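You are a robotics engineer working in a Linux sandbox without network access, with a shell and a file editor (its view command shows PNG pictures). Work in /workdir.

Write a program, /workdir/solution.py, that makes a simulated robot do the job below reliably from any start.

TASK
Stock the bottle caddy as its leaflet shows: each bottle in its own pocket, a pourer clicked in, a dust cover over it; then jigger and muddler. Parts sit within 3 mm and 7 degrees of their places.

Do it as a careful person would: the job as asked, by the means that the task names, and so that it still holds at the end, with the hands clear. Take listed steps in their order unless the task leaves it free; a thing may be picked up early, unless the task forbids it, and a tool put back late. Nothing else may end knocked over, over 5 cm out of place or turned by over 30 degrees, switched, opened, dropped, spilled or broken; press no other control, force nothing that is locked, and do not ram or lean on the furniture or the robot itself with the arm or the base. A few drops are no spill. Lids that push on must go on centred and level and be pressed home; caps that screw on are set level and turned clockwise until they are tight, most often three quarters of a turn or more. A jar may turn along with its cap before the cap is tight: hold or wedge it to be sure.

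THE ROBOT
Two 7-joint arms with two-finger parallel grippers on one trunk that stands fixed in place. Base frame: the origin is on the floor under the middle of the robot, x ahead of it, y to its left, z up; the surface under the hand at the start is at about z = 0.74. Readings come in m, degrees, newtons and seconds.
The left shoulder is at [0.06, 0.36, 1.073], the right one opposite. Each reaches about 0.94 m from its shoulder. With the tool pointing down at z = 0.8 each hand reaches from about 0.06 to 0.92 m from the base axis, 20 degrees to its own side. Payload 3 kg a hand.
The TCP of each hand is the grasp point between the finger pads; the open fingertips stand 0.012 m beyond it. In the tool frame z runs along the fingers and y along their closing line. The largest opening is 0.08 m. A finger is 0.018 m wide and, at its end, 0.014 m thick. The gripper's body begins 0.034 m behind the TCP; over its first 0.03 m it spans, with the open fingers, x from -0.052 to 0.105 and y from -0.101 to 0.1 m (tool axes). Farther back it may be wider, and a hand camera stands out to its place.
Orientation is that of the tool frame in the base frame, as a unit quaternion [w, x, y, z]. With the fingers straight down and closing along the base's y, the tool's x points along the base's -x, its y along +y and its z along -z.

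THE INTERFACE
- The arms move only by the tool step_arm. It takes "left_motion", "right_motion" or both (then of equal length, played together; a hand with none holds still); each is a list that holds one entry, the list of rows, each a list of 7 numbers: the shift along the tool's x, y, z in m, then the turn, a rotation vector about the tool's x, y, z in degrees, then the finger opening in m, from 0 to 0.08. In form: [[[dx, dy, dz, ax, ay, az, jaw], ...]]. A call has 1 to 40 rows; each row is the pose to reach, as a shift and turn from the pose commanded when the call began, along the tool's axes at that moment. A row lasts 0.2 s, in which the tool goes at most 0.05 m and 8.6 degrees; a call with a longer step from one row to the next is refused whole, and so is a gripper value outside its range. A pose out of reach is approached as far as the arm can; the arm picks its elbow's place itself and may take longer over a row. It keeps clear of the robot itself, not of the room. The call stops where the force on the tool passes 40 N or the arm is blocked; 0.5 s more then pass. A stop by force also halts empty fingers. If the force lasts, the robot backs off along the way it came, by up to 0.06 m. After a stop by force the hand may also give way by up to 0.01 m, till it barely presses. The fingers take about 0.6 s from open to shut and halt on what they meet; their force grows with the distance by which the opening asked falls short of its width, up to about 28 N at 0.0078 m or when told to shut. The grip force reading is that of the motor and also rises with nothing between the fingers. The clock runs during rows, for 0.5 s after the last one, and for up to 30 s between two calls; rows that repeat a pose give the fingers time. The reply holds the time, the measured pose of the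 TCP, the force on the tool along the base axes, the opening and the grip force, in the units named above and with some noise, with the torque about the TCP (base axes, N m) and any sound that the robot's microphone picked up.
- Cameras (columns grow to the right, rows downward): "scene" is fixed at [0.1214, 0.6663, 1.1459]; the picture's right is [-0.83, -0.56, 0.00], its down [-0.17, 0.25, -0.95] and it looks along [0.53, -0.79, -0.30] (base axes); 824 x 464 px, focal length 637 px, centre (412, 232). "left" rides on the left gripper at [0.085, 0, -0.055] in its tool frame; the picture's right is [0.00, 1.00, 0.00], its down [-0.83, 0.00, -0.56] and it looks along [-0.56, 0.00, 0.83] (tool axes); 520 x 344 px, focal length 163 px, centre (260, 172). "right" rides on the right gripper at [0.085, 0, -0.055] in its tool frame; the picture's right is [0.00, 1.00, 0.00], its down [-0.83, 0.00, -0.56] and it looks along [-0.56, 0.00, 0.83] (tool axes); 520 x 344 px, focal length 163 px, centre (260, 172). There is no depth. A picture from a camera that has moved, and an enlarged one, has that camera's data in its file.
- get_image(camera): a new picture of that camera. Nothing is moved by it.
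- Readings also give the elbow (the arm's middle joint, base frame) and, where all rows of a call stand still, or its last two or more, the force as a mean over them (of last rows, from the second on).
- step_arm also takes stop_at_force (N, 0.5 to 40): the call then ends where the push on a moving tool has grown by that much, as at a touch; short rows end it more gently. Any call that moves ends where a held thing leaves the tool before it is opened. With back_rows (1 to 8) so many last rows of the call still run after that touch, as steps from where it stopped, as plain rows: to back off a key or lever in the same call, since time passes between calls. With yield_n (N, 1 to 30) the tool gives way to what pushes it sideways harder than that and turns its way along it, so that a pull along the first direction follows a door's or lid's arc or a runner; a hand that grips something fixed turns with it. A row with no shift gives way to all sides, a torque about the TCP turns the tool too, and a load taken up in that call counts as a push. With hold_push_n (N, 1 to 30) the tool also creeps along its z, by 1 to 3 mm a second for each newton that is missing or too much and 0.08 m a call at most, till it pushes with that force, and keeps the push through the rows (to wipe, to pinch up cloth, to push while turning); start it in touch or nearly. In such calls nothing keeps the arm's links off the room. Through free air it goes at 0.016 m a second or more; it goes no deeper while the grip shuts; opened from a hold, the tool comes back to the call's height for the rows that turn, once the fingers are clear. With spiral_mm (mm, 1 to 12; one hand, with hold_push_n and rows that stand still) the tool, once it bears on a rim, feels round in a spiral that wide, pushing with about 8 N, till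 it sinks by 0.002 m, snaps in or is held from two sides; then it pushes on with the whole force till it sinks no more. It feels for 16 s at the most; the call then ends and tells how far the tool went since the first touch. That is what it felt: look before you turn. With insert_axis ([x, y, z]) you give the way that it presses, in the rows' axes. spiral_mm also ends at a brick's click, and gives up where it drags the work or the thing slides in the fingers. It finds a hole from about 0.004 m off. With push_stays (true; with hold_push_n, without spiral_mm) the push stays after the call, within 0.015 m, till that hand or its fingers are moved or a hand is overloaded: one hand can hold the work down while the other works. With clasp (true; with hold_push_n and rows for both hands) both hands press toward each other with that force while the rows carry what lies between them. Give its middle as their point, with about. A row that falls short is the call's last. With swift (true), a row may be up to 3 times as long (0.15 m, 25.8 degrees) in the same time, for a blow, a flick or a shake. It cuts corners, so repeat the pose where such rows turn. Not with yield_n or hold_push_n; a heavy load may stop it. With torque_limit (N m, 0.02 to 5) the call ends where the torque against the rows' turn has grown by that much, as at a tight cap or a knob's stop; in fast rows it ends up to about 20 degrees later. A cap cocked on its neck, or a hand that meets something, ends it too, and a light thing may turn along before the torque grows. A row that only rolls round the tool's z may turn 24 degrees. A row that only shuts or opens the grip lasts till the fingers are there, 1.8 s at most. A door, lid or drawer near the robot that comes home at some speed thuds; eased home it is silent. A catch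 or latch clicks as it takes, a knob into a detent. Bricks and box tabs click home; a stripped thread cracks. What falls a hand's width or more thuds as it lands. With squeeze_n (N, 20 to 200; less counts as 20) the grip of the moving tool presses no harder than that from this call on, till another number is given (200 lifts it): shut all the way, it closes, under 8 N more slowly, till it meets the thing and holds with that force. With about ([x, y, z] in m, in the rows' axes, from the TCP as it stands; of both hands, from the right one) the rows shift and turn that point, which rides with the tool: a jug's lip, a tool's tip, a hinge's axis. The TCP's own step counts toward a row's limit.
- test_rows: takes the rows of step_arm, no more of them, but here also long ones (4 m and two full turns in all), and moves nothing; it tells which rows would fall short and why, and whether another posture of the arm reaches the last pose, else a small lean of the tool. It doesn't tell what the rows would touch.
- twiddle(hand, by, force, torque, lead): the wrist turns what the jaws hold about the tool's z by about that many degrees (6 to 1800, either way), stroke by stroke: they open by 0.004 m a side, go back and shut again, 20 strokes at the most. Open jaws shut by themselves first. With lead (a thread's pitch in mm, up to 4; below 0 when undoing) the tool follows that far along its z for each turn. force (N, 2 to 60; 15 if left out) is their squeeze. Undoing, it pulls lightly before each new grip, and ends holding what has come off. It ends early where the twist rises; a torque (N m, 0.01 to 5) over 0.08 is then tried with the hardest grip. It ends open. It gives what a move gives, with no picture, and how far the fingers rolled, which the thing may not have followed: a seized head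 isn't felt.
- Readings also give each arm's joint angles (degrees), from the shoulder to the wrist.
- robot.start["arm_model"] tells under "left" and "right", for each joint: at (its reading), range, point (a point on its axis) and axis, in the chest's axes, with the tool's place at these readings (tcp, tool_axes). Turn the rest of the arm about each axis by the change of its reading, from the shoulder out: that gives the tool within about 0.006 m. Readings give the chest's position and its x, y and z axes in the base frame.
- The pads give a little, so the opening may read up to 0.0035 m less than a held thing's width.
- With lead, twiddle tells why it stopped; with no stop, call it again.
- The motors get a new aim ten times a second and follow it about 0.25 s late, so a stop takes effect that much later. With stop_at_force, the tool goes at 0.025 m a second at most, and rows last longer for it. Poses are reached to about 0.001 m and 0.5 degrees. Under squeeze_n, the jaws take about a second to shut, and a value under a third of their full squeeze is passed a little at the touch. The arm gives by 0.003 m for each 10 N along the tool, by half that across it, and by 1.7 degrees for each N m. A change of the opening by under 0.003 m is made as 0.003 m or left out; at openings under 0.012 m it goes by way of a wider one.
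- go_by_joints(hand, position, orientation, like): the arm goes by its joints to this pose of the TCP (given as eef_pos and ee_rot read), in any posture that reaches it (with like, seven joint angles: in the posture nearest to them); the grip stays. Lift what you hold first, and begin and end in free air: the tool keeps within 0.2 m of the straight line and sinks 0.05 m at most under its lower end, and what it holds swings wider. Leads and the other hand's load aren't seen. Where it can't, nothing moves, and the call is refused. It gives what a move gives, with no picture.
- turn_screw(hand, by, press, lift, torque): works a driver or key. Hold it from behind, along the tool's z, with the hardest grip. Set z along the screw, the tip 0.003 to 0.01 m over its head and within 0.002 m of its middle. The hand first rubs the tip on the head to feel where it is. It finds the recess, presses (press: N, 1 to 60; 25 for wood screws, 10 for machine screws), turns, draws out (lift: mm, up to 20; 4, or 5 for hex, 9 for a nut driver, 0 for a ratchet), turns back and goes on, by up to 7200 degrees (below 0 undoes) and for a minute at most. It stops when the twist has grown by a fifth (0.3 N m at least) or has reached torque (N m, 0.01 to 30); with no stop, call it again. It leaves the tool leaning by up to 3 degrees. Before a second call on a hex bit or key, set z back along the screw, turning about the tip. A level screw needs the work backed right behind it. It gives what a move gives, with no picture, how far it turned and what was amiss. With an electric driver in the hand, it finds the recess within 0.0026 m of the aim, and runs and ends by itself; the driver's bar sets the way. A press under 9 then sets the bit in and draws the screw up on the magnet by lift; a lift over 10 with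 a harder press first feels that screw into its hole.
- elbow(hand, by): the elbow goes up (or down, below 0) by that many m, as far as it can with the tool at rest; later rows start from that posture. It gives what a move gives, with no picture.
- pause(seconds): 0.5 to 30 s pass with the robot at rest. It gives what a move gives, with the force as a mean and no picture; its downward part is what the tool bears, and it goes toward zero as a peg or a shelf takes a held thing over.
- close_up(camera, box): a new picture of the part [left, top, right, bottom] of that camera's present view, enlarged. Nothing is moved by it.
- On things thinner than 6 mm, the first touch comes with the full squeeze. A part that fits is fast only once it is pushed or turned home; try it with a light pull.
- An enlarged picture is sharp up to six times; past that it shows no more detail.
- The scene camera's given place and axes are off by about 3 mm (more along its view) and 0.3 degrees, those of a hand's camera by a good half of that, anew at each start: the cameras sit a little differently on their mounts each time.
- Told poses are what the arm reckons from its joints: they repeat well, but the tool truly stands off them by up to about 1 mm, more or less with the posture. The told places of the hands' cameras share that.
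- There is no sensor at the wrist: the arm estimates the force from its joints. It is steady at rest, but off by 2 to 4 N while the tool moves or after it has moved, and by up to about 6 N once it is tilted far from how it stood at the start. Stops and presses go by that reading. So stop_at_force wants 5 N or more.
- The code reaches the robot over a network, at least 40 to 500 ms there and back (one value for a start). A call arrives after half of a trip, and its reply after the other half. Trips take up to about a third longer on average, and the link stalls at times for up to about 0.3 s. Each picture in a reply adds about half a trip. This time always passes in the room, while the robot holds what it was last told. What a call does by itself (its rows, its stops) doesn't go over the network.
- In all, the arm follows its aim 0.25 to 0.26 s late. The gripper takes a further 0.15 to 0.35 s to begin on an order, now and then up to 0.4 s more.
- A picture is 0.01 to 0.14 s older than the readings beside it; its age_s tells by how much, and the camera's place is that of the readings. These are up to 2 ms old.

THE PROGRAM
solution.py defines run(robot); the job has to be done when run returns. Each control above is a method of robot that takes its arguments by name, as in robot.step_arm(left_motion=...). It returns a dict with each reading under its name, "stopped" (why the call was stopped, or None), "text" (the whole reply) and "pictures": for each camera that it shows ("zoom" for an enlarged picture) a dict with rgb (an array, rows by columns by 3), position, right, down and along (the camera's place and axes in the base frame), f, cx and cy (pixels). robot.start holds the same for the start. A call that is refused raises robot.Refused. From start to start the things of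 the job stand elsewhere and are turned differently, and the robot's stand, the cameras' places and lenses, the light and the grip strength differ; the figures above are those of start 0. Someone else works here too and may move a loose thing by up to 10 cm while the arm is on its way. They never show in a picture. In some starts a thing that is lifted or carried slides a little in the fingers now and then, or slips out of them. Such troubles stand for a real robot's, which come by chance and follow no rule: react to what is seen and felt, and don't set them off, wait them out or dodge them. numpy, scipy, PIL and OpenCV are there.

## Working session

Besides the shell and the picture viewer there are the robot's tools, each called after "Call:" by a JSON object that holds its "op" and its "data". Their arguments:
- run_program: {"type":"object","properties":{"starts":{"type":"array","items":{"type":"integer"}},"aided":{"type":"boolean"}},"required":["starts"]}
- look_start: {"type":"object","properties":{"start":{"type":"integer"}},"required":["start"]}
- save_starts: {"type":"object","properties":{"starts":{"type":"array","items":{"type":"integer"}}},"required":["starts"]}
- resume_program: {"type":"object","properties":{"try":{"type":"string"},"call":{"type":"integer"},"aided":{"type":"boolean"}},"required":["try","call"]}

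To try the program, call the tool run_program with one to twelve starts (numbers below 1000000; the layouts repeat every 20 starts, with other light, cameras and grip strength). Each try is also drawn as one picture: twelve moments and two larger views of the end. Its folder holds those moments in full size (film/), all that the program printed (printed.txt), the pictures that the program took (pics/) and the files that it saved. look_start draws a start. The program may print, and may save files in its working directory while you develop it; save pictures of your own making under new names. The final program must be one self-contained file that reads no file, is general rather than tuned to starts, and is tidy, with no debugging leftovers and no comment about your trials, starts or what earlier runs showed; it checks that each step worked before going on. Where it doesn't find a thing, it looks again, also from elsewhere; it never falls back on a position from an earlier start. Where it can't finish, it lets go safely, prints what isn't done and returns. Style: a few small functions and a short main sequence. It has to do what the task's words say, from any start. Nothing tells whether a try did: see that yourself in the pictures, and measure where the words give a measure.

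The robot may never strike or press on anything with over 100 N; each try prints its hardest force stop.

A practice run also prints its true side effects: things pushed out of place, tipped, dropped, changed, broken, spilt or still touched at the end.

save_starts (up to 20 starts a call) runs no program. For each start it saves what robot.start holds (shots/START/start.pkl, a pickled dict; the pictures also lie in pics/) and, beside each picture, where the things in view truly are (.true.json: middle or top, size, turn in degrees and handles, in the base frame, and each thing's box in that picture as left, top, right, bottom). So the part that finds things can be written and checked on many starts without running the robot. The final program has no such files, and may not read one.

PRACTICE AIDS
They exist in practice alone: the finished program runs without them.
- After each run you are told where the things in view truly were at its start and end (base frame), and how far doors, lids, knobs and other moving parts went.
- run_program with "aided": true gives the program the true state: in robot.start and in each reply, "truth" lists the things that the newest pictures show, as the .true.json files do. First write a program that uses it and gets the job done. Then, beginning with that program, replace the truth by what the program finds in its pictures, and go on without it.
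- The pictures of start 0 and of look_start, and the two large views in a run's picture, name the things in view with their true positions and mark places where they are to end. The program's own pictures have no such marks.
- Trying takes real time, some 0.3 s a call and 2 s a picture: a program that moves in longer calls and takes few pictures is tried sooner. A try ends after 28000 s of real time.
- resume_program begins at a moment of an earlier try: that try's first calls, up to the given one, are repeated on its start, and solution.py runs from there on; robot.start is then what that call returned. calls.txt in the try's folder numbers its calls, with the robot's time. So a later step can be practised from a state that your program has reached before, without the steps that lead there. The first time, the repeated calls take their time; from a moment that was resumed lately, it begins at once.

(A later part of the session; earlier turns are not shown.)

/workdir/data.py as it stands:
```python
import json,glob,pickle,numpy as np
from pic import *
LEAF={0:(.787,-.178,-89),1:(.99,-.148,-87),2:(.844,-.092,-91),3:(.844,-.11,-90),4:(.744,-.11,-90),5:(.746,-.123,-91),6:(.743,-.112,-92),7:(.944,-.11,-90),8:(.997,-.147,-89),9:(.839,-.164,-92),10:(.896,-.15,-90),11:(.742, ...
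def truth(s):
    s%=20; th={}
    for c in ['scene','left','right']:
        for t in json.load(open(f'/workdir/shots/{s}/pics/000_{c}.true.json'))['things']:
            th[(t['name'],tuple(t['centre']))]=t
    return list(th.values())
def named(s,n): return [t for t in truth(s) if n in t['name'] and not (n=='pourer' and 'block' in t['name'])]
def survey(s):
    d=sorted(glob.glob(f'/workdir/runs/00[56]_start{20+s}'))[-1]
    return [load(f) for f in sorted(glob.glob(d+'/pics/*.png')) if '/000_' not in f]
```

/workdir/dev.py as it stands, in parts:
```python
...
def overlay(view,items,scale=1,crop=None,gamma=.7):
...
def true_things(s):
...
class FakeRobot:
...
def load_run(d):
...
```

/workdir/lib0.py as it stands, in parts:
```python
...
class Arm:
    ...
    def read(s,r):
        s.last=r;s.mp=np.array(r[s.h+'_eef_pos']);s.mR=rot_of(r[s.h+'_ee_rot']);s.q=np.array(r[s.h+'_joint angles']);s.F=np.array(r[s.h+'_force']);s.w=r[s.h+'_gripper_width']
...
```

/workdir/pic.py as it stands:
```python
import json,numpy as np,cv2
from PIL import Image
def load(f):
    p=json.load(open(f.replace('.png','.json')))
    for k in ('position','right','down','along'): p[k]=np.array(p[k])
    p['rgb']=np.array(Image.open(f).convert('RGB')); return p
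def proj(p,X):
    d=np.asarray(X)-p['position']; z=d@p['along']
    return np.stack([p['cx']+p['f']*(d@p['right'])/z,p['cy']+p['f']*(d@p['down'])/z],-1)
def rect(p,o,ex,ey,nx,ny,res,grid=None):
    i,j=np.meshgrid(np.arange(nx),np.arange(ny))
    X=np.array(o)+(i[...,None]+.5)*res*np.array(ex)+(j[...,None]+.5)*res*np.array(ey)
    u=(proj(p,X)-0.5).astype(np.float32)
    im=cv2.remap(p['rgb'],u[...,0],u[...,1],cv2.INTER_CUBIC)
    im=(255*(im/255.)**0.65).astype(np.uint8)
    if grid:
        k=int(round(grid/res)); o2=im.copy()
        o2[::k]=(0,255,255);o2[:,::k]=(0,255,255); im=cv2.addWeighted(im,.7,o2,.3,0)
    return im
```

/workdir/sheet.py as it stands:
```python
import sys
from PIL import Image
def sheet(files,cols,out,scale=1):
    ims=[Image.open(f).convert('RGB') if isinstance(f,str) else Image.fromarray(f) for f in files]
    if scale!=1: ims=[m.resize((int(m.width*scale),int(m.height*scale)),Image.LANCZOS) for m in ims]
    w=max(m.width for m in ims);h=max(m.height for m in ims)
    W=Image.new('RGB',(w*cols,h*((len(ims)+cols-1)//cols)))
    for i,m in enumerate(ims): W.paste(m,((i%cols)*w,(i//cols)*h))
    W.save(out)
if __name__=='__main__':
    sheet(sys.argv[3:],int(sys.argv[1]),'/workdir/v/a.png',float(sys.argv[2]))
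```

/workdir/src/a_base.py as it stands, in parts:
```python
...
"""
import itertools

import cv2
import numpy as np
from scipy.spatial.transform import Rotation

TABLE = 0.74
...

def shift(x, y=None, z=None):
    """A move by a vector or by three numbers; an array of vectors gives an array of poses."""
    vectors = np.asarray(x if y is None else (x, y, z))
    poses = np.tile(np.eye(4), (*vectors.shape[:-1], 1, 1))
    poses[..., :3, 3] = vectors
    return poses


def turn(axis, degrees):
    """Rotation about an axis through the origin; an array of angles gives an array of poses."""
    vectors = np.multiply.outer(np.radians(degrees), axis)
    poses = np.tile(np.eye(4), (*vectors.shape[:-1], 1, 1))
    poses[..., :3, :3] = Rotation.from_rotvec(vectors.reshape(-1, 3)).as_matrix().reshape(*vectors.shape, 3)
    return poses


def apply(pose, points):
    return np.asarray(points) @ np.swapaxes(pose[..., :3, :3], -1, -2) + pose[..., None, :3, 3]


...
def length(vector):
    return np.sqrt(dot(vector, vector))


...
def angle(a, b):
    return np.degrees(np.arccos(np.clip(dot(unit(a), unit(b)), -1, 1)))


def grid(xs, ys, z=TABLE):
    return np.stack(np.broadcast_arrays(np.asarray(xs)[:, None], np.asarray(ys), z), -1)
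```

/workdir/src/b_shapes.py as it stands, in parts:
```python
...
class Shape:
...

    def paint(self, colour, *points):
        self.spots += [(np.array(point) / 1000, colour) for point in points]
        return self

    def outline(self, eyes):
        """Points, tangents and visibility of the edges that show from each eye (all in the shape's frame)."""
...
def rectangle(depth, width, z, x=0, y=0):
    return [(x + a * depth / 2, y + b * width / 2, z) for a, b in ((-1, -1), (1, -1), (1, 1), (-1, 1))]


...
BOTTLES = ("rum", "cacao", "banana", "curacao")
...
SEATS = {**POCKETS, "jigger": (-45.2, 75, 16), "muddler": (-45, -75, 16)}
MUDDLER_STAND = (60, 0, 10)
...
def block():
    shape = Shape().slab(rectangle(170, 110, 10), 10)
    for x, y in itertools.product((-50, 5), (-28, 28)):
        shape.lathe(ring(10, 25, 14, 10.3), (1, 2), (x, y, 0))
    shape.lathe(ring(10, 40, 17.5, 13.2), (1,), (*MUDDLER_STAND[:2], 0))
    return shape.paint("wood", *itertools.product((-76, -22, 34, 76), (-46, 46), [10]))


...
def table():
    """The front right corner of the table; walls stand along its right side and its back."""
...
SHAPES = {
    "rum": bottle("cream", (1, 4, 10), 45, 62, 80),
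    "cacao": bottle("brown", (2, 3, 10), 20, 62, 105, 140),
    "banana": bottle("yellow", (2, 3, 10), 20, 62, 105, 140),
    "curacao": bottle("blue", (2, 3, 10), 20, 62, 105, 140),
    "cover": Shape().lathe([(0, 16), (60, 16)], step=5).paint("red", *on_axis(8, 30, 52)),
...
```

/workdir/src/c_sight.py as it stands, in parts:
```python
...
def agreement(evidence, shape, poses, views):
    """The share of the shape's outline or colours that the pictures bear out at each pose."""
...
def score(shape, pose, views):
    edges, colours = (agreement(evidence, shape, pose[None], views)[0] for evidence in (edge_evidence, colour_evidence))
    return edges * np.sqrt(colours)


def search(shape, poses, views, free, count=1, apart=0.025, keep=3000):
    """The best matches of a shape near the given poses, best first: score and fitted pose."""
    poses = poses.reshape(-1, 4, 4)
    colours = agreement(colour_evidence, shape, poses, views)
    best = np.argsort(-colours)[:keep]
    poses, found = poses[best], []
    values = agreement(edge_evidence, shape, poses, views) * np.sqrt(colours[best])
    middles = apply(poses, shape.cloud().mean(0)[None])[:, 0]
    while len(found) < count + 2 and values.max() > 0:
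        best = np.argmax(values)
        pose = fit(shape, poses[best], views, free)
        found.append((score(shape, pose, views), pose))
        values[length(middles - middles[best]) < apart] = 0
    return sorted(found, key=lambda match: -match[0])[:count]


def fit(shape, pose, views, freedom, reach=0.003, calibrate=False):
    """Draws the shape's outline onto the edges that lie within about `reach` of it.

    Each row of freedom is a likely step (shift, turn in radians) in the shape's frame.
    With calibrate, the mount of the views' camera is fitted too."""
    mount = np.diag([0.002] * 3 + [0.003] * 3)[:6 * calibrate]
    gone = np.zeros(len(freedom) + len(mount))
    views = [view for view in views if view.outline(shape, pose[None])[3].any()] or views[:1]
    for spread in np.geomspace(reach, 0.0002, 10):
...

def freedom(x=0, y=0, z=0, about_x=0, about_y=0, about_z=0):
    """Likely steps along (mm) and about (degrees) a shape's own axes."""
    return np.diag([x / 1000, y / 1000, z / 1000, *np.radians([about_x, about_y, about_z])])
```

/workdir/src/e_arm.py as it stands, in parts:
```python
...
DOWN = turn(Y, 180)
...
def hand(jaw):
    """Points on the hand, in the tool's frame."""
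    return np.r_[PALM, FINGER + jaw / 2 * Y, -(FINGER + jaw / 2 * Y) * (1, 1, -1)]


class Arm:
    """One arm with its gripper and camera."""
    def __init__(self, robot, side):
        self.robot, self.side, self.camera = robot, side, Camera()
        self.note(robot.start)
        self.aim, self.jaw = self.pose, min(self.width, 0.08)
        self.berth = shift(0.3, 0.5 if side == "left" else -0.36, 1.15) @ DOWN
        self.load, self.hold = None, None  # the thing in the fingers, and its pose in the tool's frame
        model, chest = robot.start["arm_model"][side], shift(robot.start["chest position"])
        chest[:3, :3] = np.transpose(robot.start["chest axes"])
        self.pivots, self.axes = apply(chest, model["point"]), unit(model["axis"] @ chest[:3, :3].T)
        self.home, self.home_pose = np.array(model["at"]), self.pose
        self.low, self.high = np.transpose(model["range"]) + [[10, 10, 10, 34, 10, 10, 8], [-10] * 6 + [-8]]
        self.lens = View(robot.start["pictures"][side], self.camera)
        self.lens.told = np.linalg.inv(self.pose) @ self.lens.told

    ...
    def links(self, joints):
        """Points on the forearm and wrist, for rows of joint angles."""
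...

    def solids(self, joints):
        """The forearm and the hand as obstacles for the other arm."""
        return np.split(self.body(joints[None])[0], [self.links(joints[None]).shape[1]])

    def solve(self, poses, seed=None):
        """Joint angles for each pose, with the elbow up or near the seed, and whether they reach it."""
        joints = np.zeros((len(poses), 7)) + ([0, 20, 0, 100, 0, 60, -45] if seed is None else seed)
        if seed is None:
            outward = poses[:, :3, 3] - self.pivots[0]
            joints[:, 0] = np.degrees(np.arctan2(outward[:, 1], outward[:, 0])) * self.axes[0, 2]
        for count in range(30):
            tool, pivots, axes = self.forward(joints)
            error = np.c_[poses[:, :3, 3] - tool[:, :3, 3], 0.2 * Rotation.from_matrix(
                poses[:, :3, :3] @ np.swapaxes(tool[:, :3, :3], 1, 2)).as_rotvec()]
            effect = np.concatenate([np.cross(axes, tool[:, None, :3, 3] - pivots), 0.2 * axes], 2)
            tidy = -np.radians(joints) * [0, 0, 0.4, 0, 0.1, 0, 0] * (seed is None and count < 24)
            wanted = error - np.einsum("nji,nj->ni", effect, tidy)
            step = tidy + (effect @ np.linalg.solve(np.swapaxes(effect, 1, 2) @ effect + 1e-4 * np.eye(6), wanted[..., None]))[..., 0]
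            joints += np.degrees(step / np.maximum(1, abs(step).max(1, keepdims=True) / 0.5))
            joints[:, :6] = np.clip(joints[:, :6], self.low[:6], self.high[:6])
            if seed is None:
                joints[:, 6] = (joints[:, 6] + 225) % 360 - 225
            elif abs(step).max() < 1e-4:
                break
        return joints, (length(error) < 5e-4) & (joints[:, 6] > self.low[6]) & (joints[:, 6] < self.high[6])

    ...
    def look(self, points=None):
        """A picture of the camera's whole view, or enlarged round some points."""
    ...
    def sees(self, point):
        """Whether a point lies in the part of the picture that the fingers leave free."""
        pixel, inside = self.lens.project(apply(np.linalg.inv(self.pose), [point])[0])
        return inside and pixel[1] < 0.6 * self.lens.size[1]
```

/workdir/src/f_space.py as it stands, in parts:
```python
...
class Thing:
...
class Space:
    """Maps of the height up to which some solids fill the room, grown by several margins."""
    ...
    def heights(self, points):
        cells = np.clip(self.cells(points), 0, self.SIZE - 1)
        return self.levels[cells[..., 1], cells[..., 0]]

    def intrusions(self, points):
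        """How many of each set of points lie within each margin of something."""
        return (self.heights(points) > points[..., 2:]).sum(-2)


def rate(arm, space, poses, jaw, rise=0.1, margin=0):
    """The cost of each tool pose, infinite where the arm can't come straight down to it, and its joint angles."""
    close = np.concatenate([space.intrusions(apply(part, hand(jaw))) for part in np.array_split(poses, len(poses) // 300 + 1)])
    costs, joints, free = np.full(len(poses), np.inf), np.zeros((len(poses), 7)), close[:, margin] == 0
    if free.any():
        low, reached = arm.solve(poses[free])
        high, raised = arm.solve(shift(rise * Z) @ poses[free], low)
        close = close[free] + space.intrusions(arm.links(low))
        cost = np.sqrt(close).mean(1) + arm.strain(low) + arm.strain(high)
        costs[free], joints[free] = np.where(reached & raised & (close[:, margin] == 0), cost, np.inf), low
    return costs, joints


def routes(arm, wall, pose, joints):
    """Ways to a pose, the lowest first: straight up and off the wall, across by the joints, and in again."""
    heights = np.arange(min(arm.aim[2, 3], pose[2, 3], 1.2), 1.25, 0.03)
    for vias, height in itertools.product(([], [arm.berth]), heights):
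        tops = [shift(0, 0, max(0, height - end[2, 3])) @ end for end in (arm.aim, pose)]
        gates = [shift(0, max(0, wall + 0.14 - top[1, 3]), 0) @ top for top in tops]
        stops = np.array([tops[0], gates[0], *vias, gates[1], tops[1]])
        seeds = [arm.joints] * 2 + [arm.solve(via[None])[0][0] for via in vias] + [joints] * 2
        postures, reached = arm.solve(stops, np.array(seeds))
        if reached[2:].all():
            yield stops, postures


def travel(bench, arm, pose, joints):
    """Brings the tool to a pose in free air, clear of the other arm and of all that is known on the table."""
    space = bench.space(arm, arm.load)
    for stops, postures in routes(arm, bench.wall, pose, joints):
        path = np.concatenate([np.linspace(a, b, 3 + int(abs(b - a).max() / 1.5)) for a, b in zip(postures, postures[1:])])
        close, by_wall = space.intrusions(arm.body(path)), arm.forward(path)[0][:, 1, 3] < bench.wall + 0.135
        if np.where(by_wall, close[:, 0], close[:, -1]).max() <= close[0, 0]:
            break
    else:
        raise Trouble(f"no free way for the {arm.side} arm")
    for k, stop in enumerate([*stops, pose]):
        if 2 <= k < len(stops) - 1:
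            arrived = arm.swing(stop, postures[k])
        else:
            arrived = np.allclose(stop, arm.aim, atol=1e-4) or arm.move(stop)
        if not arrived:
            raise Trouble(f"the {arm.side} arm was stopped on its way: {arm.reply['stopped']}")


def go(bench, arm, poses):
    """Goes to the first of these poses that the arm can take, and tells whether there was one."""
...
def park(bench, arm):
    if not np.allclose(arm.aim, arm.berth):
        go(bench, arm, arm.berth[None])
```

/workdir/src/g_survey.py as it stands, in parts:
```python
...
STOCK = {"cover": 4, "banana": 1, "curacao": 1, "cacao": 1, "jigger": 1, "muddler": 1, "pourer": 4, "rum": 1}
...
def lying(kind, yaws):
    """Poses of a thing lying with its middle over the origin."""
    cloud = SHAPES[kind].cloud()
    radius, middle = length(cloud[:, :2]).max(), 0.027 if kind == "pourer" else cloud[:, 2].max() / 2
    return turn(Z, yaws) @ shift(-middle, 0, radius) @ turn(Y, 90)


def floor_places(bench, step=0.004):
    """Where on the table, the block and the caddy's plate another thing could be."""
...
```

```bash
cd /workdir && kill -- -$(cat /tmp/bash_jobs.1000/f8a114b14861/pid); cat > t11.py <<'E'
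exec(open('dev.py').read())
for d in sys.argv[1:]:
    s,b,V=load_run(d); T=true_things(s)
    V=[v for v in V if v.tag=='tour']
    try: TH=pickle.load(open(f'v/things{s%20}.pkl','rb'))
    except: continue
    b.things=[Thing(k,P) for k,P in TH if k in('caddy','table','leaflet','block')]
    pl=floor_places(b); line=f'{s} {len(pl)}'
    for k in STOCK:
        att=lying(k,np.arange(0,360,15)) if k=='pourer' else np.eye(4)[None]
        poses=(shift(pl[:,None])@att).reshape(-1,4,4); t0=time.time()
        c=agreement(colour_evidence,SHAPES[k],poses,V); t1=time.time()
        rank=np.argsort(np.argsort(-c)); out=[]
        for kk,P in TH:
            if kk==k:
                near=(length(poses[:,:2,3]-P[:2,3])<(.005 if k=='pourer' else .003))&(angle(poses[:,:3,2],P[:3,2])<9)
                out.append((int(rank[near].min()),round(float(c[near].max()),2)) if near.any() else None)
        agreement(edge_evidence,SHAPES[k],poses[np.argsort(-c)[:500]],V); t2=time.time()
        fit(SHAPES[k],poses[np.argmax(c)],V,freedom(4,4)); t3=time.time()
        line+=f' |{k[:3]} {out} {t1-t0:.1f} {t2-t1:.1f} {t3-t2:.1f}'
    print(line,flush=True)
E
(python3 t11.py runs/013_start61 runs/014_start6[02] > o1.txt 2>&1 &  python3 t11.py runs/014_start6[678] > o2.txt 2>&1; wait); cat o1.txt o2.txt
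python3 - <<'E'
exec(open('/workdir/dev.py').read())
s,b,V=load_run('/workdir/runs/014_start68'); TH=pickle.load(open('/workdir/v/things8.pkl','rb'))
P=[P for k,P in true_things(8) if k=='muddler'][0]
B=[P for k,P in TH if k=='block'][0]; print(apply(B,[(.06,0,.01)]),P[:3,3])
ims=[overlay(v,[(SHAPES['muddler'],P)],crop=200) for v in V if v.outline(SHAPES['muddler'],P[None])[3].any()]
sheet(ims,6,'/workdir/v/a.png',1)
E
```

```text
61 23183 |cov [(30, 0.91), (34, 0.91), (6, 0.94), (49, 0.88)] 0.2 0.2 0.1 |ban [(23, 0.44)] 0.3 0.6 0.1 |cur [(12, 0.83)] 0.3 0.8 0.1 |cac [(4, 0.82)] 0.2 0.9 0.2 |jig [(33, 0.74)] 0.2 0.2 0.1 |mud [None] 0.2 0.2 0.1 |pou [(332, 0.85), (470, 0.83), (141, 0.89), (699, 0.8)] 9.7 0.4 0.1 |rum [(11087, 0.68)] 0.2 1.0 0.2
60 23100 |cov [(1, 0.98), (44, 0.92), (3, 0.98), (156, 0.79)] 0.2 0.1 0.1 |ban [(31, 0.91)] 0.3 0.9 0.2 |cur [(35, 0.86)] 0.3 1.0 0.1 |cac [(0, 0.86)] 0.3 0.8 0.1 |jig [(218, 0.55)] 0.2 0.2 0.1 |mud [None] 0.2 0.2 0.1 |pou [(76, 0.92), (25, 0.94), (327, 0.87), (958, 0.81)] 10.0 0.4 0.1 |rum [(1269, 0.94)] 0.2 1.0 0.2
62 23654 |cov [(4, 0.98), (10, 0.97), (24, 0.94), (179, 0.6)] 0.2 0.1 0.1 |ban [(33, 0.65)] 0.3 0.8 0.1 |cur [(22, 0.84)] 0.3 0.9 0.1 |cac [(24, 0.7)] 0.3 1.1 0.2 |jig [(156, 0.55)] 0.2 0.2 0.1 |mud [None] 0.2 0.1 0.1 |pou [(113, 0.92), (493, 0.85), (302, 0.88), (1045, 0.8)] 12.5 0.5 0.1 |rum [(9688, 0.72)] 0.3 1.0 0.2
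66 22368 |cov [(1, 0.98), (10, 0.98), (86, 0.83), (83, 0.83)] 0.2 0.1 0.1 |ban [(35, 0.9)] 0.3 1.0 0.2 |cur [(13, 0.92)] 0.3 0.5 0.1 |cac [(1, 0.82)] 0.2 0.9 0.1 |jig [(80, 0.9)] 0.2 0.2 0.1 |mud [None] 0.2 0.3 0.1 |pou [(108, 0.92), (231, 0.9), (852, 0.83), (52, 0.95)] 9.7 0.5 0.1 |rum [(3538, 0.9)] 0.2 1.0 0.2
67 23744 |cov [(39, 0.89), (72, 0.86), (94, 0.83), (69, 0.86)] 0.2 0.1 0.0 |ban [(19, 0.93)] 0.3 1.0 0.1 |cur [(40, 0.68)] 0.3 0.3 0.1 |cac [(5, 0.76)] 0.3 0.9 0.2 |jig [(77, 0.87)] 0.2 0.2 0.1 |mud [None] 0.2 0.2 0.0 |pou [(57, 0.89), (177, 0.85), (403, 0.8), (2375, 0.69)] 10.5 0.5 0.1 |rum [(919, 0.96)] 0.2 1.1 0.2
68 23679 |cov [(51, 0.84), (20, 0.88), (137, 0.73), (83, 0.8)] 0.2 0.1 0.1 |ban [(0, 0.97)] 0.3 1.0 0.2 |cur [(4, 0.93)] 0.3 0.9 0.2 |cac [(4, 0.8)] 0.2 0.6 0.1 |jig [(172, 0.67)] 0.2 0.2 0.1 |mud [] 0.3 0.2 0.0 |pou [(113, 0.89), (35, 0.92), (223, 0.88), (1796, 0.74)] 12.3 0.4 0.1 |rum [(9742, 0.72)] 0.2 1.0 0.2
[[ 0.8255 -0.4141  0.75  ]] [ 0.825 -0.41   0.75 ]
```

View /workdir/v/a.png

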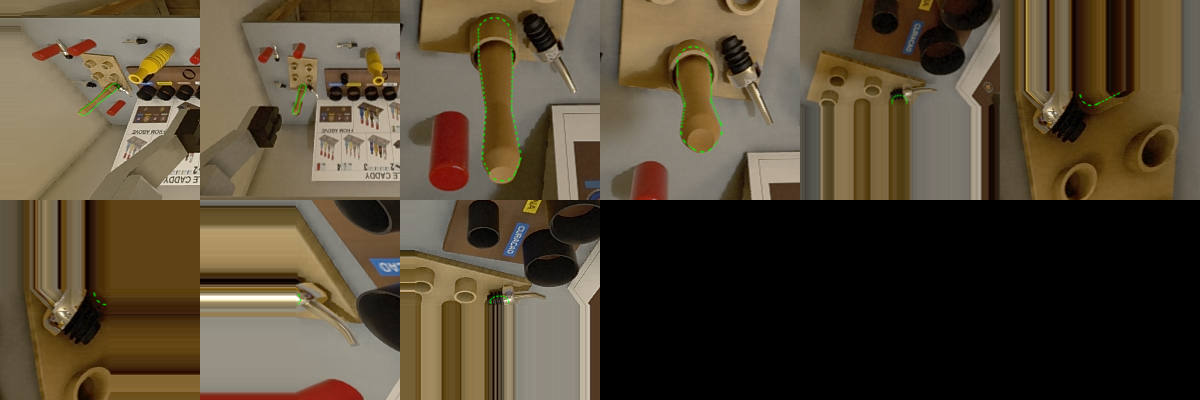

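```bash
cd /workdir && python3 - <<'E'
s=open('src/a_base.py').read()
s=s.replace('import itertools\n','import copy\nimport itertools\n').replace('from scipy.spatial.transform','from numpy.linalg import inv\nfrom scipy.spatial.transform')
open('src/a_base.py','w').write(s)
import glob
for f in glob.glob('src/*.py'):
    s=open(f).read().replace('np.linalg.inv(','inv('); open(f,'w').write(s)
s=open('src/b_shapes.py').read()
s=s.replace('''    def paint(self, colour, *points):''','''    def sketch(self):
        """The shape with a third of its outline, for a quick search."""
        sketch = copy.copy(self)
        sketch.edges, sketch.limbs = self.edges[::3], self.limbs[::3]
        return sketch

    def paint(self, colour, *points):''')
open('src/b_shapes.py','w').write(s)
s=open('src/c_sight.py').read()
a=s.index('def search('); b=s.index('def fit(')
s=s[:a]+'''def search(shape, poses, views, count=1, apart=0.025, keep=25000):
    """The best matches of a shape near the given poses, best first: score and fitted pose."""
    poses = poses.reshape(-1, 4, 4)
    colours = agreement(colour_evidence, shape, poses, views)
    best = np.argsort(-colours)[:min(keep, (colours >= 0.35 * colours.max()).sum())]
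    poses, found = poses[best], []
    values = agreement(edge_evidence, shape.sketch(), poses, views) * np.sqrt(colours[best])
    middles = apply(poses, shape.cloud().mean(0)[None])[:, 0]
    while len(found) < count + 3 and values.max() > 0:
        best = np.argmax(values)
        pose = fit(shape, poses[best], views, level(poses[best]))
        found.append((score(shape, pose, views), pose))
        values[length(middles - middles[best]) < apart] = 0
    return sorted(found, key=lambda match: -match[0])[:count]


'''+s[b:]
a=s.index('def freedom(')
s=s[:a]+'''def freedom(frame, shifts, turns):
    """Likely steps along (mm) and about (degrees) the axes of a frame that is given in the shape's own."""
    axes = frame[:3, :3].T
    steps = np.block([[axes, np.zeros((3, 3))], [np.cross(frame[:3, 3], axes), axes]])
    return steps * np.r_[np.divide(shifts, 1000), np.radians(turns)][:, None]


def level(pose):
    """The freedom of a thing that rests on a level surface."""
    return freedom(inv(pose) @ shift(pose[:3, 3]), (4, 4, 0), (0, 0, 4))

'''
open('src/c_sight.py','w').write(s)

s=open('src/e_arm.py').read()
s=s.replace('''        self.berth = shift(0.3, 0.5 if side == "left" else -0.36, 1.15) @ DOWN
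''','')
s=s.replace('''        self.lens.told = inv(self.pose) @ self.lens.told
''','''        self.lens.told = inv(self.pose) @ self.lens.told
        self.set_berth(0.5 if side == "left" else -0.36)

    def set_berth(self, y):
        """Chooses where the arm waits while the other one works."""
        self.berth = shift(0.3, y, 1.15) @ DOWN
        self.rest = self.solve(self.berth[None])[0][0]
        forearm = self.links(self.rest[None])[0]
        self.berth_solids = [forearm, apply(self.berth, hand(0.08))]
''')
a=s.index('    def solids('); b=s.index('    def solve(')
s=s[:a]+s[b:]
open('src/e_arm.py','w').write(s)

s=open('src/f_space.py').read()
s=s.replace('[arm.joints] * 2 + [arm.solve(via[None])[0][0] for via in vias] + [joints] * 2','[arm.joints] * 2 + [arm.rest] * len(vias) + [joints] * 2')
s=s.replace('''        postures, reached = arm.solve(stops, np.array(seeds))''','''        postures, reached = arm.solve(stops, np.array(seeds))''')
s=s.replace('''    space = bench.space(arm, arm.load)
    for stops''','''    if pose is not arm.berth:
        park(bench, bench.other(arm))
    space = bench.space(arm, arm.load)
    for stops''')
s=s.replace('go(bench, arm, arm.berth[None])','travel(bench, arm, arm.berth, arm.rest)').replace('rise=0.1,','rise=0.15,')
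open('src/f_space.py','w').write(s)
E
cat > src/g_survey.py <<'E'

# ---------------------------------------------------------------- the survey of the table

STOCK = {"cover": 4, "banana": 1, "curacao": 1, "cacao": 1, "jigger": 1, "muddler": 1, "pourer": 4, "rum": 1}
OVERVIEWS = {"left": shift(0.45, 0.33, 1.2) @ DOWN, "right": shift(0.45, -0.25, 1.2) @ DOWN}
STATIONS = {  # where the hands take pictures: offset from the caddy, and turn about the vertical
    "right": [(-0.14, -0.26, 0.3, 0), (0, -0.26, 0.3, 0), (-0.14, -0.05, 0.32, 0),
              (-0.05, 0, 0.23, -75), (-0.05, 0, 0.23, 75), (-0.05, -0.05, 0.23, 150)],
    "left": [(-0.14, 0.3, 0.32, 0), (0, 0.3, 0.32, 0), (-0.14, 0.1, 0.32, 0), (-0.1, 0.12, 0.23, -75), (-0.1, 0.12, 0.23, 75)],
}


class Bench:
    """The robot's arms and all that they know to be on the table."""

    def __init__(self, robot):
        self.arms, self.things = [Arm(robot, side) for side in STATIONS], []
        self.random, self.calibrated = np.random.default_rng(0), False

    def other(self, arm):
        return self.arms[arm is self.arms[0]]

    def all(self, kind):
        return [thing for thing in self.things if thing.kind == kind]

    def one(self, kind):
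        if not self.all(kind):
            raise Lost(f"the {kind} is not to be seen")
        return self.all(kind)[0]

    def space(self, arm=None, *without):
        """The room as an arm finds it while the other one waits."""
        solids = [apply(thing.pose, solid) for thing in self.things if thing not in without for solid in thing.shape.solids]
        return Space(solids + (self.other(arm).berth_solids if arm else []))

    def move(self, thing, pose):
        """Notes a thing's new pose; what is stocked goes with the caddy."""
        for carried in self.things:
            if thing.kind == "caddy" and carried.stocked:
                carried.pose = pose @ inv(thing.pose) @ carried.pose
        thing.pose = pose

    @property
    def wall(self):
        return self.one("table").pose[1, 3] - 0.02 if self.all("table") else -1


def find_fixtures(bench, kind, views, places, turns, count=1, **options):
    """Finds the large things of a kind anew."""
    found = search(SHAPES[kind], shift(places.reshape(-1, 1, 3)) @ turn(Z, turns), views, count, **options)
    note(kind, [(round(v, 2), p[:2, 3].round(3)) for v, p in found])
    for thing, (value, pose) in itertools.zip_longest(bench.all(kind), [match for match in found if match[0] > 0.08], fillvalue=None) if 0 else []:
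        pass
    poses = [pose for value, pose in found if value > 0.08]
    for thing, pose in zip(bench.all(kind), poses):
        bench.move(thing, pose)
    bench.things += [Thing(kind, pose) for pose in poses[len(bench.all(kind)):]]


def find_table(bench, views):
    x, y = bench.one("caddy").pose[:2, 3]
    find_fixtures(bench, "table", views, grid(x + np.arange(-0.36, -0.1, 0.004), y + np.arange(-0.6, -0.25, 0.004)), [0])
    bench.arms[0].set_berth(max(bench.wall + 0.17, -0.5))


def overview(bench):
    """Finds the caddy, the leaflets and the table's corner from high up."""
    views = []
    for arm in reversed(bench.arms):
        go(bench, arm, shift(bench.random.uniform(-0.02, 0.02, (5, 3))) @ OVERVIEWS[arm.side])
        views.append(arm.look())
    find_fixtures(bench, "caddy", views, grid(np.arange(0.35, 1, 0.005), np.arange(-0.45, 0.3, 0.005)), np.arange(-15, 16, 3), keep=2000)
    x, y = bench.one("caddy").pose[:2, 3]
    find_fixtures(bench, "leaflet", views, grid(x + np.arange(0, 0.25, 0.005), y + np.arange(-0.2, 1, 0.005)),
                  np.arange(-8, 9, 2), 2, apart=0.4, keep=6000)
    if not bench.all("table"):
        find_table(bench, views)


def tour(bench, arm):
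    """Enlarged pictures of the table from several sides; those of the empty caddy tell how the camera sits."""
    caddy, views, of_caddy = bench.one("caddy"), [], []
    origin = shift(caddy.pose[:3, 3])
    tiles = [apply(origin, np.array(rectangle(250, 330, 20, x, y)) / 1000) for x in (-160, 80) for y in (-290, 0, 290)]
    for *offset, yaw in STATIONS[arm.side][:3 if bench.calibrated else None]:
        station = origin @ shift(offset + bench.random.uniform(-0.01, 0.01, 3)) @ turn(Z, yaw) @ DOWN
        if go(bench, arm, shift(np.outer(np.arange(0, 0.4, 0.05), arm.berth[:3, 3] - station[:3, 3])) @ station):
            views += [arm.look(tile) for tile in tiles if arm.sees(tile.mean(0)) and length(tile.mean(0) - arm.pose[:3, 3]) < 0.44]
            if abs(offset[1]) < 0.2:
                of_caddy.append(arm.look(caddy.cloud()))
    if of_caddy:
        bench.move(caddy, fit(caddy.shape, caddy.pose, of_caddy, level(caddy.pose), 0.006, not bench.calibrated))
    return views


def lying(kind, step=15):
    """Poses of a thing lying with its middle over the origin."""
    cloud = SHAPES[kind].cloud()
    radius, middle = length(cloud[:, :2]).max(), cloud[:, 2].max() / 2
    return turn(Z, np.arange(0, 360, step)) @ shift(-middle, 0, radius) @ turn(Y, 90)


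def floor_places(bench, step=0.004):
    """Where on the table, the block and the caddy's plate another thing could be."""
    (front, right), y = bench.one("table").pose[:2, 3], bench.one("caddy").pose[1, 3]
    places = grid(front + np.arange(0.003, 0.53, step), np.arange(right + 0.008, y + 0.48, step)).reshape(-1, 3)
    places[:, 2] = bench.space().heights(places)[:, 0]
    return places[places[:, 2] < TABLE + 0.017]


def missing(bench, kind):
    return STOCK[kind] - len(bench.all(kind)) - (len(bench.all("spout")) if kind == "pourer" else 0)


def find_stock(bench, kind, views, attitudes):
    """Looks for the things of a kind that are not yet known, in any of these attitudes."""
    if not missing(bench, kind):
        return
    places = floor_places(bench)
    if kind == "muddler" and bench.all("block"):
        places = np.r_[places, apply(bench.one("block").pose, [np.divide(MUDDLER_STAND, 1000)])]
    found = search(SHAPES[kind], shift(places[:, None]) @ attitudes, views, missing(bench, kind))
    note(kind, [(round(v, 2), p[:3, 3].round(3)) for v, p in found])
    bench.things += [Thing(kind, pose) for value, pose in found if value > 0.085]


def survey(bench):
    """Finds everything that is not yet in the caddy."""
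    overview(bench)
    views = [view for arm in bench.arms for view in tour(bench, arm)]
    bench.calibrated = True
    bench.things = [thing for thing in bench.things if thing.stocked or thing.kind not in (*STOCK, "block")]
    find_table(bench, views)
    places = floor_places(bench)
    find_fixtures(bench, "block", views, places[places[:, 2] < TABLE + 0.001], np.arange(-24, 25, 4), keep=1500)
    for kind in STOCK:
        find_stock(bench, kind, views, lying(kind) if kind == "pourer" else np.eye(4)[None])

E
python3 - <<'E'
s=open('/workdir/src/g_survey.py').read()
a=s.index('    for thing, (value, pose) in itertools'); b=s.index('    poses = [pose for value')
open('/workdir/src/g_survey.py','w').write(s[:a]+s[b:])
s=open('/workdir/src/a_base.py').read()
s=s.replace('''def shift(x''','''class Lost(Trouble):
    """A thing is not where it was thought to be."""


def note(*words):
    """DEV"""


def shift(x''')
open('/workdir/src/a_base.py','w').write(s)
E
cat > src/h_plan.py <<'E'

# ---------------------------------------------------------------- choosing an arm and a grip

SPINS = turn(Z, np.arange(0, 360, 15))


class Grip:
    """Ways to hold a thing at one place: tool poses in its frame for several tilts from its axis (mm, degrees)."""

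    def __init__(self, height, width, tilts, cost=0, play=14, lift=0, side=0, skew=0):
        tilts = np.unique([*tilts, *np.negative(tilts)])
        self.width, self.jaw, self.costs = width / 1000, (width + play) / 1000, cost + abs(tilts) / 40
        places = np.outer(np.sign(tilts), (lift, 0, 0)) + (0, side, height)
        self.poses = shift(places / 1000) @ turn(X, skew) @ turn(Y, tilts) @ DOWN


UPRIGHT, LEVEL = (0, 15, 30, 45), (60, 75, 90)
GRIPS = {
    **dict.fromkeys(BOTTLES, [Grip(143, 25, UPRIGHT, play=22), Grip(85, 48, LEVEL[1:], 3)]),
    "cover": [Grip(45, 32, UPRIGHT + LEVEL), Grip(45, 32, UPRIGHT + LEVEL, 1, play=8)],
    "jigger": [Grip(68, 42, UPRIGHT[:3]), Grip(30, 24, LEVEL, 3, play=26, lift=4)],
    "muddler": [Grip(122, 22, UPRIGHT), Grip(75, 18, LEVEL, 3, lift=4)],
    "pourer": [Grip(28, 25, (45, 60, 75), lift=4), Grip(28, 25, (45, 60, 75), 1, play=7, lift=4)],
}
SHIFTING_GRIPS = [  # these serve only to move a pourer to a better place
    Grip(28, 25, (90, 105, 120), play=10, lift=4), Grip(12, 17, (60, 75, 90, 105, 120), 1, play=10, lift=4),
    Grip(48, 7.5, (75, 90, 105, 120), 1, play=16, lift=5),
    *[Grip(16, 37, (60, 75, 90, 105, 120), 2, play=10, lift=4, side=5.5 * sign, skew=62 * sign) for sign in (-1, 1)],
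]


class Plan:
    def __init__(self, cost, arm, thing, grip, grasp, joints):
        self.cost, self.arm, self.thing, self.grip, self.grasp, self.joints = cost, arm, thing, grip, grasp, joints


def best_spins(arm, space, frame, grasps, jaw):
    """For each grasp of a thing at a pose the best turn about its axis: cost, turned grasp and joint angles."""
    turned = SPINS @ grasps[:, None]
    costs, joints = rate(arm, space, frame @ turned.reshape(-1, 4, 4), jaw)
    best = costs.reshape(len(grasps), -1).argmin(1) + len(SPINS) * np.arange(len(grasps))
    return costs[best], turned.reshape(-1, 4, 4)[best], joints[best]


def plan(bench, thing, goal, grips=None, without=()):
    """The best way for one arm to take a thing and bring it to a goal (None: just to take it), if there is one."""
    plans = []
    for arm in bench.arms:
        space = bench.space(arm, thing, *without)
        for grip in grips or GRIPS[thing.kind]:
            costs, grasps, joints = best_spins(arm, space, thing.pose, grip.poses, grip.jaw)
            usable = np.flatnonzero(np.isfinite(costs))
            if len(usable) and goal is not None:
                costs[usable] += best_spins(arm, space, goal, grasps[usable], grip.jaw)[0]
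            plans += [Plan(costs[k] + grip.costs[k], arm, thing, grip, grasps[k], joints[k]) for k in np.flatnonzero(np.isfinite(costs))]
    return min(plans, key=lambda way: way.cost, default=None)

E
cat > t12.py <<'E'
exec(open('dev.py').read())
def desc(p):
    if p is None: return 'NONE'
    T=p.thing.pose@p.grasp
    return '%s%.1f t%d'%(p.arm.side[0].upper(),p.cost,angle(T[:3,2],-Z))
def load_bench(s):
    b=Bench(FakeRobot(s)); b.things=[Thing(k,P) for k,P in pickle.load(open(f'v/things{s}.pkl','rb'))]
    b.arms[0].set_berth(max(b.wall+.17,-.5)); return b
if __name__=='__main__':
  for s in eval(sys.argv[1]):
    b=load_bench(s); C=b.one('caddy').pose; line=f'{s}:'; t0=time.time()
    seat=lambda k: C@shift(np.divide(SEATS[k],1000))
    for k in BOTTLES:
        t=b.one(k); line+=' '+desc(plan(b,t,seat(k))); t.pose=seat(k)
    line+=' |P'
    for k in BOTTLES:
        goal=seat(k)@shift(0,0,.149)
        ps=[(plan(b,t,goal),t) for t in b.all('pourer')]
        p,t=min(ps,key=lambda x:x[0].cost if x[0] else 99)
        line+=' '+desc(p)
        if p is None:
            line+='[%s;%s]'%(desc(plan(b,t,None,GRIPS['pourer']+SHIFTING_GRIPS)),desc(plan(b,t,goal,without=b.all('muddler'))))
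        b.things.remove(t); b.things.append(Thing('spout',seat(k)@shift(0,0,.138)@turn(Z,-90)))
    line+=' |C'
    for k in BOTTLES:
        goal=seat(k)@shift(0,0,.16)
        ps=[(plan(b,t,goal),t) for t in b.all('cover') if not t.stocked]
        p,t=min(ps,key=lambda x:x[0].cost if x[0] else 99); line+=' '+desc(p); t.pose=goal; t.stocked=True
    line+=' |'
    for k in ('jigger','muddler'):
        if b.all(k): t=b.one(k); line+=' '+desc(plan(b,t,seat(k))); t.pose=seat(k)
    print(line,'%.0fs'%(time.time()-t0),flush=True)
E
python3 t12.py "[0,1,2,3]" > o1.txt 2>&1 & python3 t12.py "[5,6,7,8]" > o2.txt 2>&1; wait; cat o1.txt o2.txt
```

```text
0: L0.0 t0 L0.0 t0 R0.0 t0 R0.0 t0 |P NONE[R5.3 t1;NONE] NONE[R7.3 t6;NONE] NONE[R5.7 t15;NONE] NONE[R4.8 t29;NONE] |C L1.2 t0 R1.3 t0 R1.6 t15 R1.8 t15 | R0.0 t0 R0.0 t0 11s
1: L1.2 t45 R0.6 t15 R0.4 t15 R0.4 t15 |P R5.8 t29 R8.9 t30 NONE[NONE;NONE] NONE[NONE;NONE] |C R2.2 t30 R2.0 t15 R1.6 t15 R1.6 t15 | R0.0 t0 R0.4 t15 10s
2: L0.0 t0 R0.0 t0 R0.0 t0 R0.4 t15 |P R6.2 t30 NONE[R4.3 t29;NONE] NONE[R2.2 t0;NONE] NONE[R3.7 t25;NONE] |C L1.2 t0 R1.4 t0 R1.5 t0 R1.6 t0 | R0.0 t0 R0.0 t0 10s
3: R0.0 t0 R0.0 t0 R0.4 t15 R0.0 t0 |P R7.4 t29 R9.8 t13 NONE[R8.7 t15;NONE] NONE[R6.0 t14;NONE] |C L1.4 t0 R1.3 t0 R1.5 t0 R1.9 t15 | R0.0 t0 R0.0 t0 10s
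5: R0.0 t0 R0.0 t0 L0.0 t0 R0.0 t0 |P R8.1 t14 NONE[R5.7 t0;NONE] NONE[NONE;NONE] NONE[L4.8 t19;NONE] |C L1.2 t0 R2.7 t30 R3.3 t0 R3.1 t60 | R0.4 t0 R0.1 t0 8s
6: R0.0 t0 R0.0 t0 R0.0 t0 R0.0 t0 |P NONE[R8.2 t30;NONE] NONE[R7.1 t30;NONE] NONE[R7.6 t14;NONE] NONE[R8.9 t12;NONE] |C L1.3 t0 L1.6 t15 L1.3 t0 R2.7 t60 | L0.0 t0 R0.1 t0 10s
7: L0.4 t15 R0.4 t15 R0.1 t0 NONE |P R5.2 t44 NONE[NONE;NONE] NONE[R6.0 t0;NONE] NONE[R4.4 t1;NONE] |C L1.6 t15 R1.6 t15 R1.7 t15 R1.6 t15 | R0.0 t0 R0.0 t0 11s
8: NONE R0.8 t30 R0.5 t15 R0.4 t15 |P R4.6 t45 NONE[R4.8 t2;NONE] NONE[R7.9 t18;NONE] NONE[R8.8 t14;NONE] |C R2.1 t30 R2.1 t30 R1.7 t15 R4.5 t45 | R0.0 t0 9s
```

```bash
cd /workdir && cat > t13.py <<'E'
import sys; __name__='x'
exec(open('t12.py').read())
def why(arm,space,poses,jaw):
    out=''
    close=space.intrusions(apply(poses,hand(jaw)))
    low,ok=arm.solve(poses); high,ok2=arm.solve(shift(.15*Z)@poses,low); lk=space.intrusions(arm.links(low))
    for c,a,b_,l,q in zip(close,ok,ok2,lk,low):
        out+='#' if c[0] else ('7' if not(arm.low[6]<q[6]<arm.high[6]) else 'x') if not a else 'r' if not b_ else 'l' if l[0] else '.'
    return out
for s in eval(sys.argv[1]):
    b=load_bench(s); C=b.one('caddy').pose; print(s,C[:2,3])
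    seat=lambda k: C@shift(np.divide(SEATS[k],1000))
    for k in BOTTLES: b.one(k).pose=seat(k)
    g=GRIPS['pourer'][0]
    for k in BOTTLES[:3:2]:
      for arm in b.arms:
        sp=b.space(arm); print(k[:3],arm.side[0],' '.join(why(arm,sp,seat(k)@shift(0,0,.149)@SPINS@G,g.jaw) for G in g.poses))
      b.things.append(Thing('spout',seat(k)@shift(0,0,.138)@turn(Z,-90)))
      b.things.append(Thing('spout',seat('cacao')@shift(0,0,.138)@turn(Z,-90)))
    for t in b.all('pourer'):
      print(t.pose[:2,3].round(2),round(np.degrees(np.arctan2(t.pose[1,2],t.pose[0,2]))),end=' ')
      for arm in b.arms:
        sp=b.space(arm,t); print(arm.side[0],why(arm,sp,np.array([t.pose@SPINS[0 if i<3 else 12]@G for i,G in enumerate(g.poses)]),g.jaw),end=' ')
      print()
E
python3 t13.py "[0,6,7]"
```

```text
0 [ 0.5934 -0.1611]
rum r xxx.#####lxxxxxxxx77777. xxxx.###..lxxxx7x777777. .....###...rxxxx77777777 xxxxxr..........x......r xxxxxx........x.x.....lx xxxxxx.......xxx#####lxx
rum l ..77#####xxxx7x......xxx .7777###xxxxxxx......xxx ..777###77xxxxr......... xxr....77.........xxxxxx x7x....xxxx......rxxxxxx xxx....xxxx.....#####xxx
ban r xxx.#####llxxx#########x xx...###..lrx########### xx...###.....########### .###########.rxxx....... x###########.xxxx.....lr xx#########..xxx#####llx
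ban l .777#####xxxxx#########. .7.xx###xxxxx########### ...xx###xxxxx########### x###########...xxxxxxxxx x###########...xxxxxxxxx xx#########....x#####xxx
[ 0.39 -0.51] -35 r ###### l ###### 
[ 0.56 -0.53] 9 r ###### l ###### 
[ 0.35 -0.29] -11 r ###### l ###### 
[ 0.41 -0.39] 159 r xxx#xx l ###### 
6 [ 0.5222 -0.1015]
rum r .xxx#####lllxxxxxx77777. .xxx.###...lxxxx77777777 7....###.....rxxr7777777 .rxxr..........rxx...... xxxxxx........xxlx.....l xxxxxxx.......xx#####lll
rum l x.77#####xxxxxl......xxx x.777###7xxxxl........xx .7777###7rrr............ .......7x.r.........rrrr xl.....xxxx........rxxxx xxl....xxxx.....#####xxx
ban r xxx.#####llllx#########. xxx..###...ll########### .xx..###.....########### .###########..xxx....... l###########.xxxx......l lx#########..xxx#####lll
ban l .777#####xxxxx#########x .7777###xxxxx########### ..777###7xxxx########### x###########.....rxxxxxx x###########..l..xxxxxxx xx#########...ll#####xxx
[ 0.36 -0.43] 158 r xxx#xx l ###### 
[ 0.43 -0.37] -95 r ###### l ###### 
[ 0.64 -0.44] -137 r ###### l ###### 
[ 0.53 -0.29] 4 r ###### l ###### 
7 [ 0.7449 -0.0978]
rum r xxxx#####xxxxxxxxx7xx77. ..x..###xxxxxxxxxx7xx... .....###xxxxxxxxx7xxx... xxxxxxxxx......7r..rxxxx xxxxxxxxx.....rxx..rxxxx xxxxxxxxx....xxx#####xxx
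rum l ..77#####xxxxxxxx....xxx ..77x###xxxxxxxxx.....xx ....x###xxxxxxxxx....... xxxxx...77......xxxxxxxx xxxxx...xx......xxxxxxxx xxxxx...xxx.....#####xxx
ban r xxx.#####xxxxx#########x xxx..###xxxxxx########## .....###xxxxx########### x###########...7....xxxx xx##########..xx....xxxx xx#########..xxx#####xxx
ban l 77xx#####xxxxx#########. ..xxx###xxxxxx########## .rxxx###xxxxx########### x###########.rxx7xxxxxxx xx##########..xxxxxxxxxx xx#########...xx#####xxx
[ 0.8  -0.46] -147 r ###### l ###### 
[ 0.54 -0.5 ] 109 r #..### l #xx### 
[ 0.86 -0.47] -151 r ###### l ###### 
[ 0.84 -0.39] 32 r ###### l ###### 
```

```bash
cd /workdir && cat > t10.py <<'E'
exec(open('dev.py').read())
def note(k,r): print(k[:3],[float(v) for v,_ in r],end=' ')
for d in sys.argv[1:]:
    s,b,V=load_run(d); T=true_things(s); t0=time.time()
    V=[v for v in V if v.tag=='tour']; print(s,end=' ')
    find_table(b,V)
    pl=floor_places(b); find_fixtures(b,'block',V,pl[pl[:,2]<TABLE+.001],np.arange(-24,25,4),keep=1500)
    for k,n in STOCK.items():
        find_stock(b,k,V,lying(k) if k=='pourer' else np.eye(4)[None])
        tr=[P for kk,P in T if kk==k]
        e=[min(length((apply(t.pose,[(0,0,.037*(k=='pourer'))])[0]-Q[:3,3])) for Q in tr)*1000 for t in b.all(k)]
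        if len(e)<n or max(e)>4: print('!!',np.round(e).astype(int),end='')
    print(' %.0fs'%(time.time()-t0),flush=True)
    pickle.dump([(t.kind,t.pose) for t in b.things],open(f'v/things{s%20}.pkl','wb'))
E
(python3 t10.py runs/013_start61 runs/014_start6[0234] > o1.txt 2>&1 &  python3 t10.py runs/014_start6[5-9] > o2.txt 2>&1; wait); cat o1.txt o2.txt;python3 t12.py "[0,1,2,3,4]" > o1.txt 2>&1 & python3 t12.py "[5,6,7,8,9]" > o2.txt 2>&1; wait; cat o1.txt o2.txt
```

```text
61 tab [0.42] blo [0.28] cov [0.43, 0.4, 0.39, 0.36] ban [0.17] cur [0.23] cac [0.27] jig [0.28] mud [0.13] !! [20]pou [0.21, 0.2, 0.2, 0.13] rum [0.19]  53s
60 tab [0.39] blo [0.29] cov [0.46, 0.41, 0.4, 0.4] ban [0.3] cur [0.32] cac [0.29] jig [0.24] mud [0.26] pou [0.22, 0.19, 0.17, 0.14] !! [3 1 5 3]rum [0.32] !! [4] 47s
62 tab [0.4] blo [0.28] cov [0.43, 0.42, 0.41, 0.17] ban [0.19] cur [0.23] cac [0.25] jig [0.25] mud [0.09] !! [39]pou [0.22, 0.19, 0.17, 0.15] rum [0.22]  49s
63 tab [0.36] blo [0.25] cov [0.37, 0.37, 0.37, 0.33] ban [0.29] cur [0.28] cac [0.24] jig [0.23] mud [0.26] pou [0.21, 0.21, 0.15, 0.15] rum [0.2]  52s
64 tab [0.44] blo [0.29] cov [0.43, 0.42, 0.39, 0.37] ban [0.26] cur [0.27] cac [0.2] jig [0.29] mud [0.1] !! [19]pou [0.19, 0.18, 0.17, 0.16] !! [2 1 1 4]rum [0.22]  51s
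65 tab [0.43] blo [0.27] cov [0.43, 0.4, 0.38, 0.36] ban [0.32] cur [0.29] cac [0.24] jig [0.32] mud [0.26] pou [0.24, 0.22, 0.21, 0.14] rum [0.21]  52s
66 tab [0.48] blo [0.28] cov [0.41, 0.35, 0.35, 0.35] ban [0.28] cur [0.27] cac [0.26] jig [0.27] mud [0.24] pou [0.22, 0.22, 0.17, 0.15] rum [0.21]  47s
67 tab [0.39] blo [0.26] cov [0.42, 0.4, 0.36, 0.32] ban [0.3] cur [0.21] cac [0.24] jig [0.28] mud [0.31] pou [0.24, 0.24, 0.2, 0.11] rum [0.24]  50s
68 tab [0.4] blo [0.25] cov [0.38, 0.33, 0.32, 0.31] ban [0.27] cur [0.28] cac [0.26] jig [0.3] mud [0.11] !! [29]pou [0.21, 0.19, 0.17, 0.15] rum [0.23]  54s
69 tab [0.42] blo [0.28] cov [0.41, 0.38, 0.38, 0.38] ban [0.27] cur [0.32] cac [0.24] jig [0.28] mud [0.26] pou [0.23, 0.19, 0.15, 0.14] !! [1 1 5 7]rum [0.23]  50s
0: L0.0 t0 L0.0 t0 R0.0 t0 R0.0 t0 |P NONE[R5.4 t0;NONE] NONE[R5.5 t15;NONE] NONE[R7.3 t15;NONE] NONE[R5.7 t15;NONE] |C L1.2 t0 R1.3 t0 R1.6 t15 R1.8 t15 | R0.0 t0 R0.0 t0 11s
1: L1.2 t45 R0.6 t15 R0.4 t15 R0.4 t15 |P R6.1 t30 R9.1 t30 NONE[NONE;NONE] NONE[NONE;NONE] |C R2.2 t30 R2.0 t15 R1.6 t15 R1.6 t15 | R0.0 t0 R0.4 t15 10s
2: L0.0 t0 R0.0 t0 R0.0 t0 R0.4 t15 |P R6.1 t30 R9.3 t45 NONE[R4.3 t30;NONE] NONE[R2.7 t0;NONE] |C L1.2 t0 R1.4 t0 R1.5 t0 R2.6 t0 | R0.0 t0 R0.0 t0 10s
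3: R0.0 t0 R0.0 t0 R0.4 t15 R0.0 t0 |P R7.5 t30 NONE[R8.4 t15;NONE] NONE[R6.1 t15;NONE] NONE[R6.1 t15;NONE] |C L1.4 t0 R1.3 t0 R1.5 t0 R1.9 t15 | R0.0 t0 R0.0 t0 11s
4: R0.0 t0 L0.0 t0 L0.0 t0 R0.9 t30 |P L4.2 t15 R9.8 t45 NONE[NONE;NONE] NONE[R5.8 t0;NONE] |C R1.3 t0 L1.4 t0 R1.3 t0 R2.4 t30 | R0.0 t0 R0.0 t0 10s
5: R0.0 t0 R0.0 t0 L0.0 t0 R0.0 t0 |P R8.1 t15 NONE[R5.9 t0;NONE] NONE[NONE;NONE] NONE[L6.0 t15;NONE] |C L1.2 t0 R2.7 t30 R3.3 t0 R3.1 t60 | R0.4 t0 R0.1 t0 8s
6: R0.0 t0 R0.0 t0 R0.0 t0 R0.0 t0 |P NONE[NONE;NONE] NONE[R8.2 t30;NONE] NONE[R7.5 t15;NONE] NONE[NONE;NONE] |C L1.3 t0 L1.6 t15 L1.3 t0 R2.7 t60 | L0.0 t0 R0.1 t0 10s
7: L0.4 t15 R0.4 t15 R0.1 t0 NONE |P R5.2 t45 NONE[NONE;NONE] NONE[R5.9 t0;NONE] NONE[R4.4 t15;NONE] |C L1.6 t15 R1.6 t15 R1.7 t15 R1.6 t15 | R0.0 t0 R0.0 t0 11s
8: NONE R0.8 t30 R0.5 t15 R0.4 t15 |P R4.6 t45 NONE[R5.3 t15;NONE] NONE[R8.1 t15;NONE] NONE[NONE;NONE] |C R2.1 t30 R2.1 t30 R1.7 t15 NONE | R0.0 t0 R0.4 t15 9s
9: R0.0 t0 R0.1 t0 R0.7 t15 R0.0 t0 |P R6.2 t30 NONE[R6.3 t0;NONE] R4.6 t30 NONE[NONE;NONE] |C R1.2 t0 R1.5 t0 R1.3 t0 R1.7 t15 | L0.0 t0 R0.0 t0 9s
```

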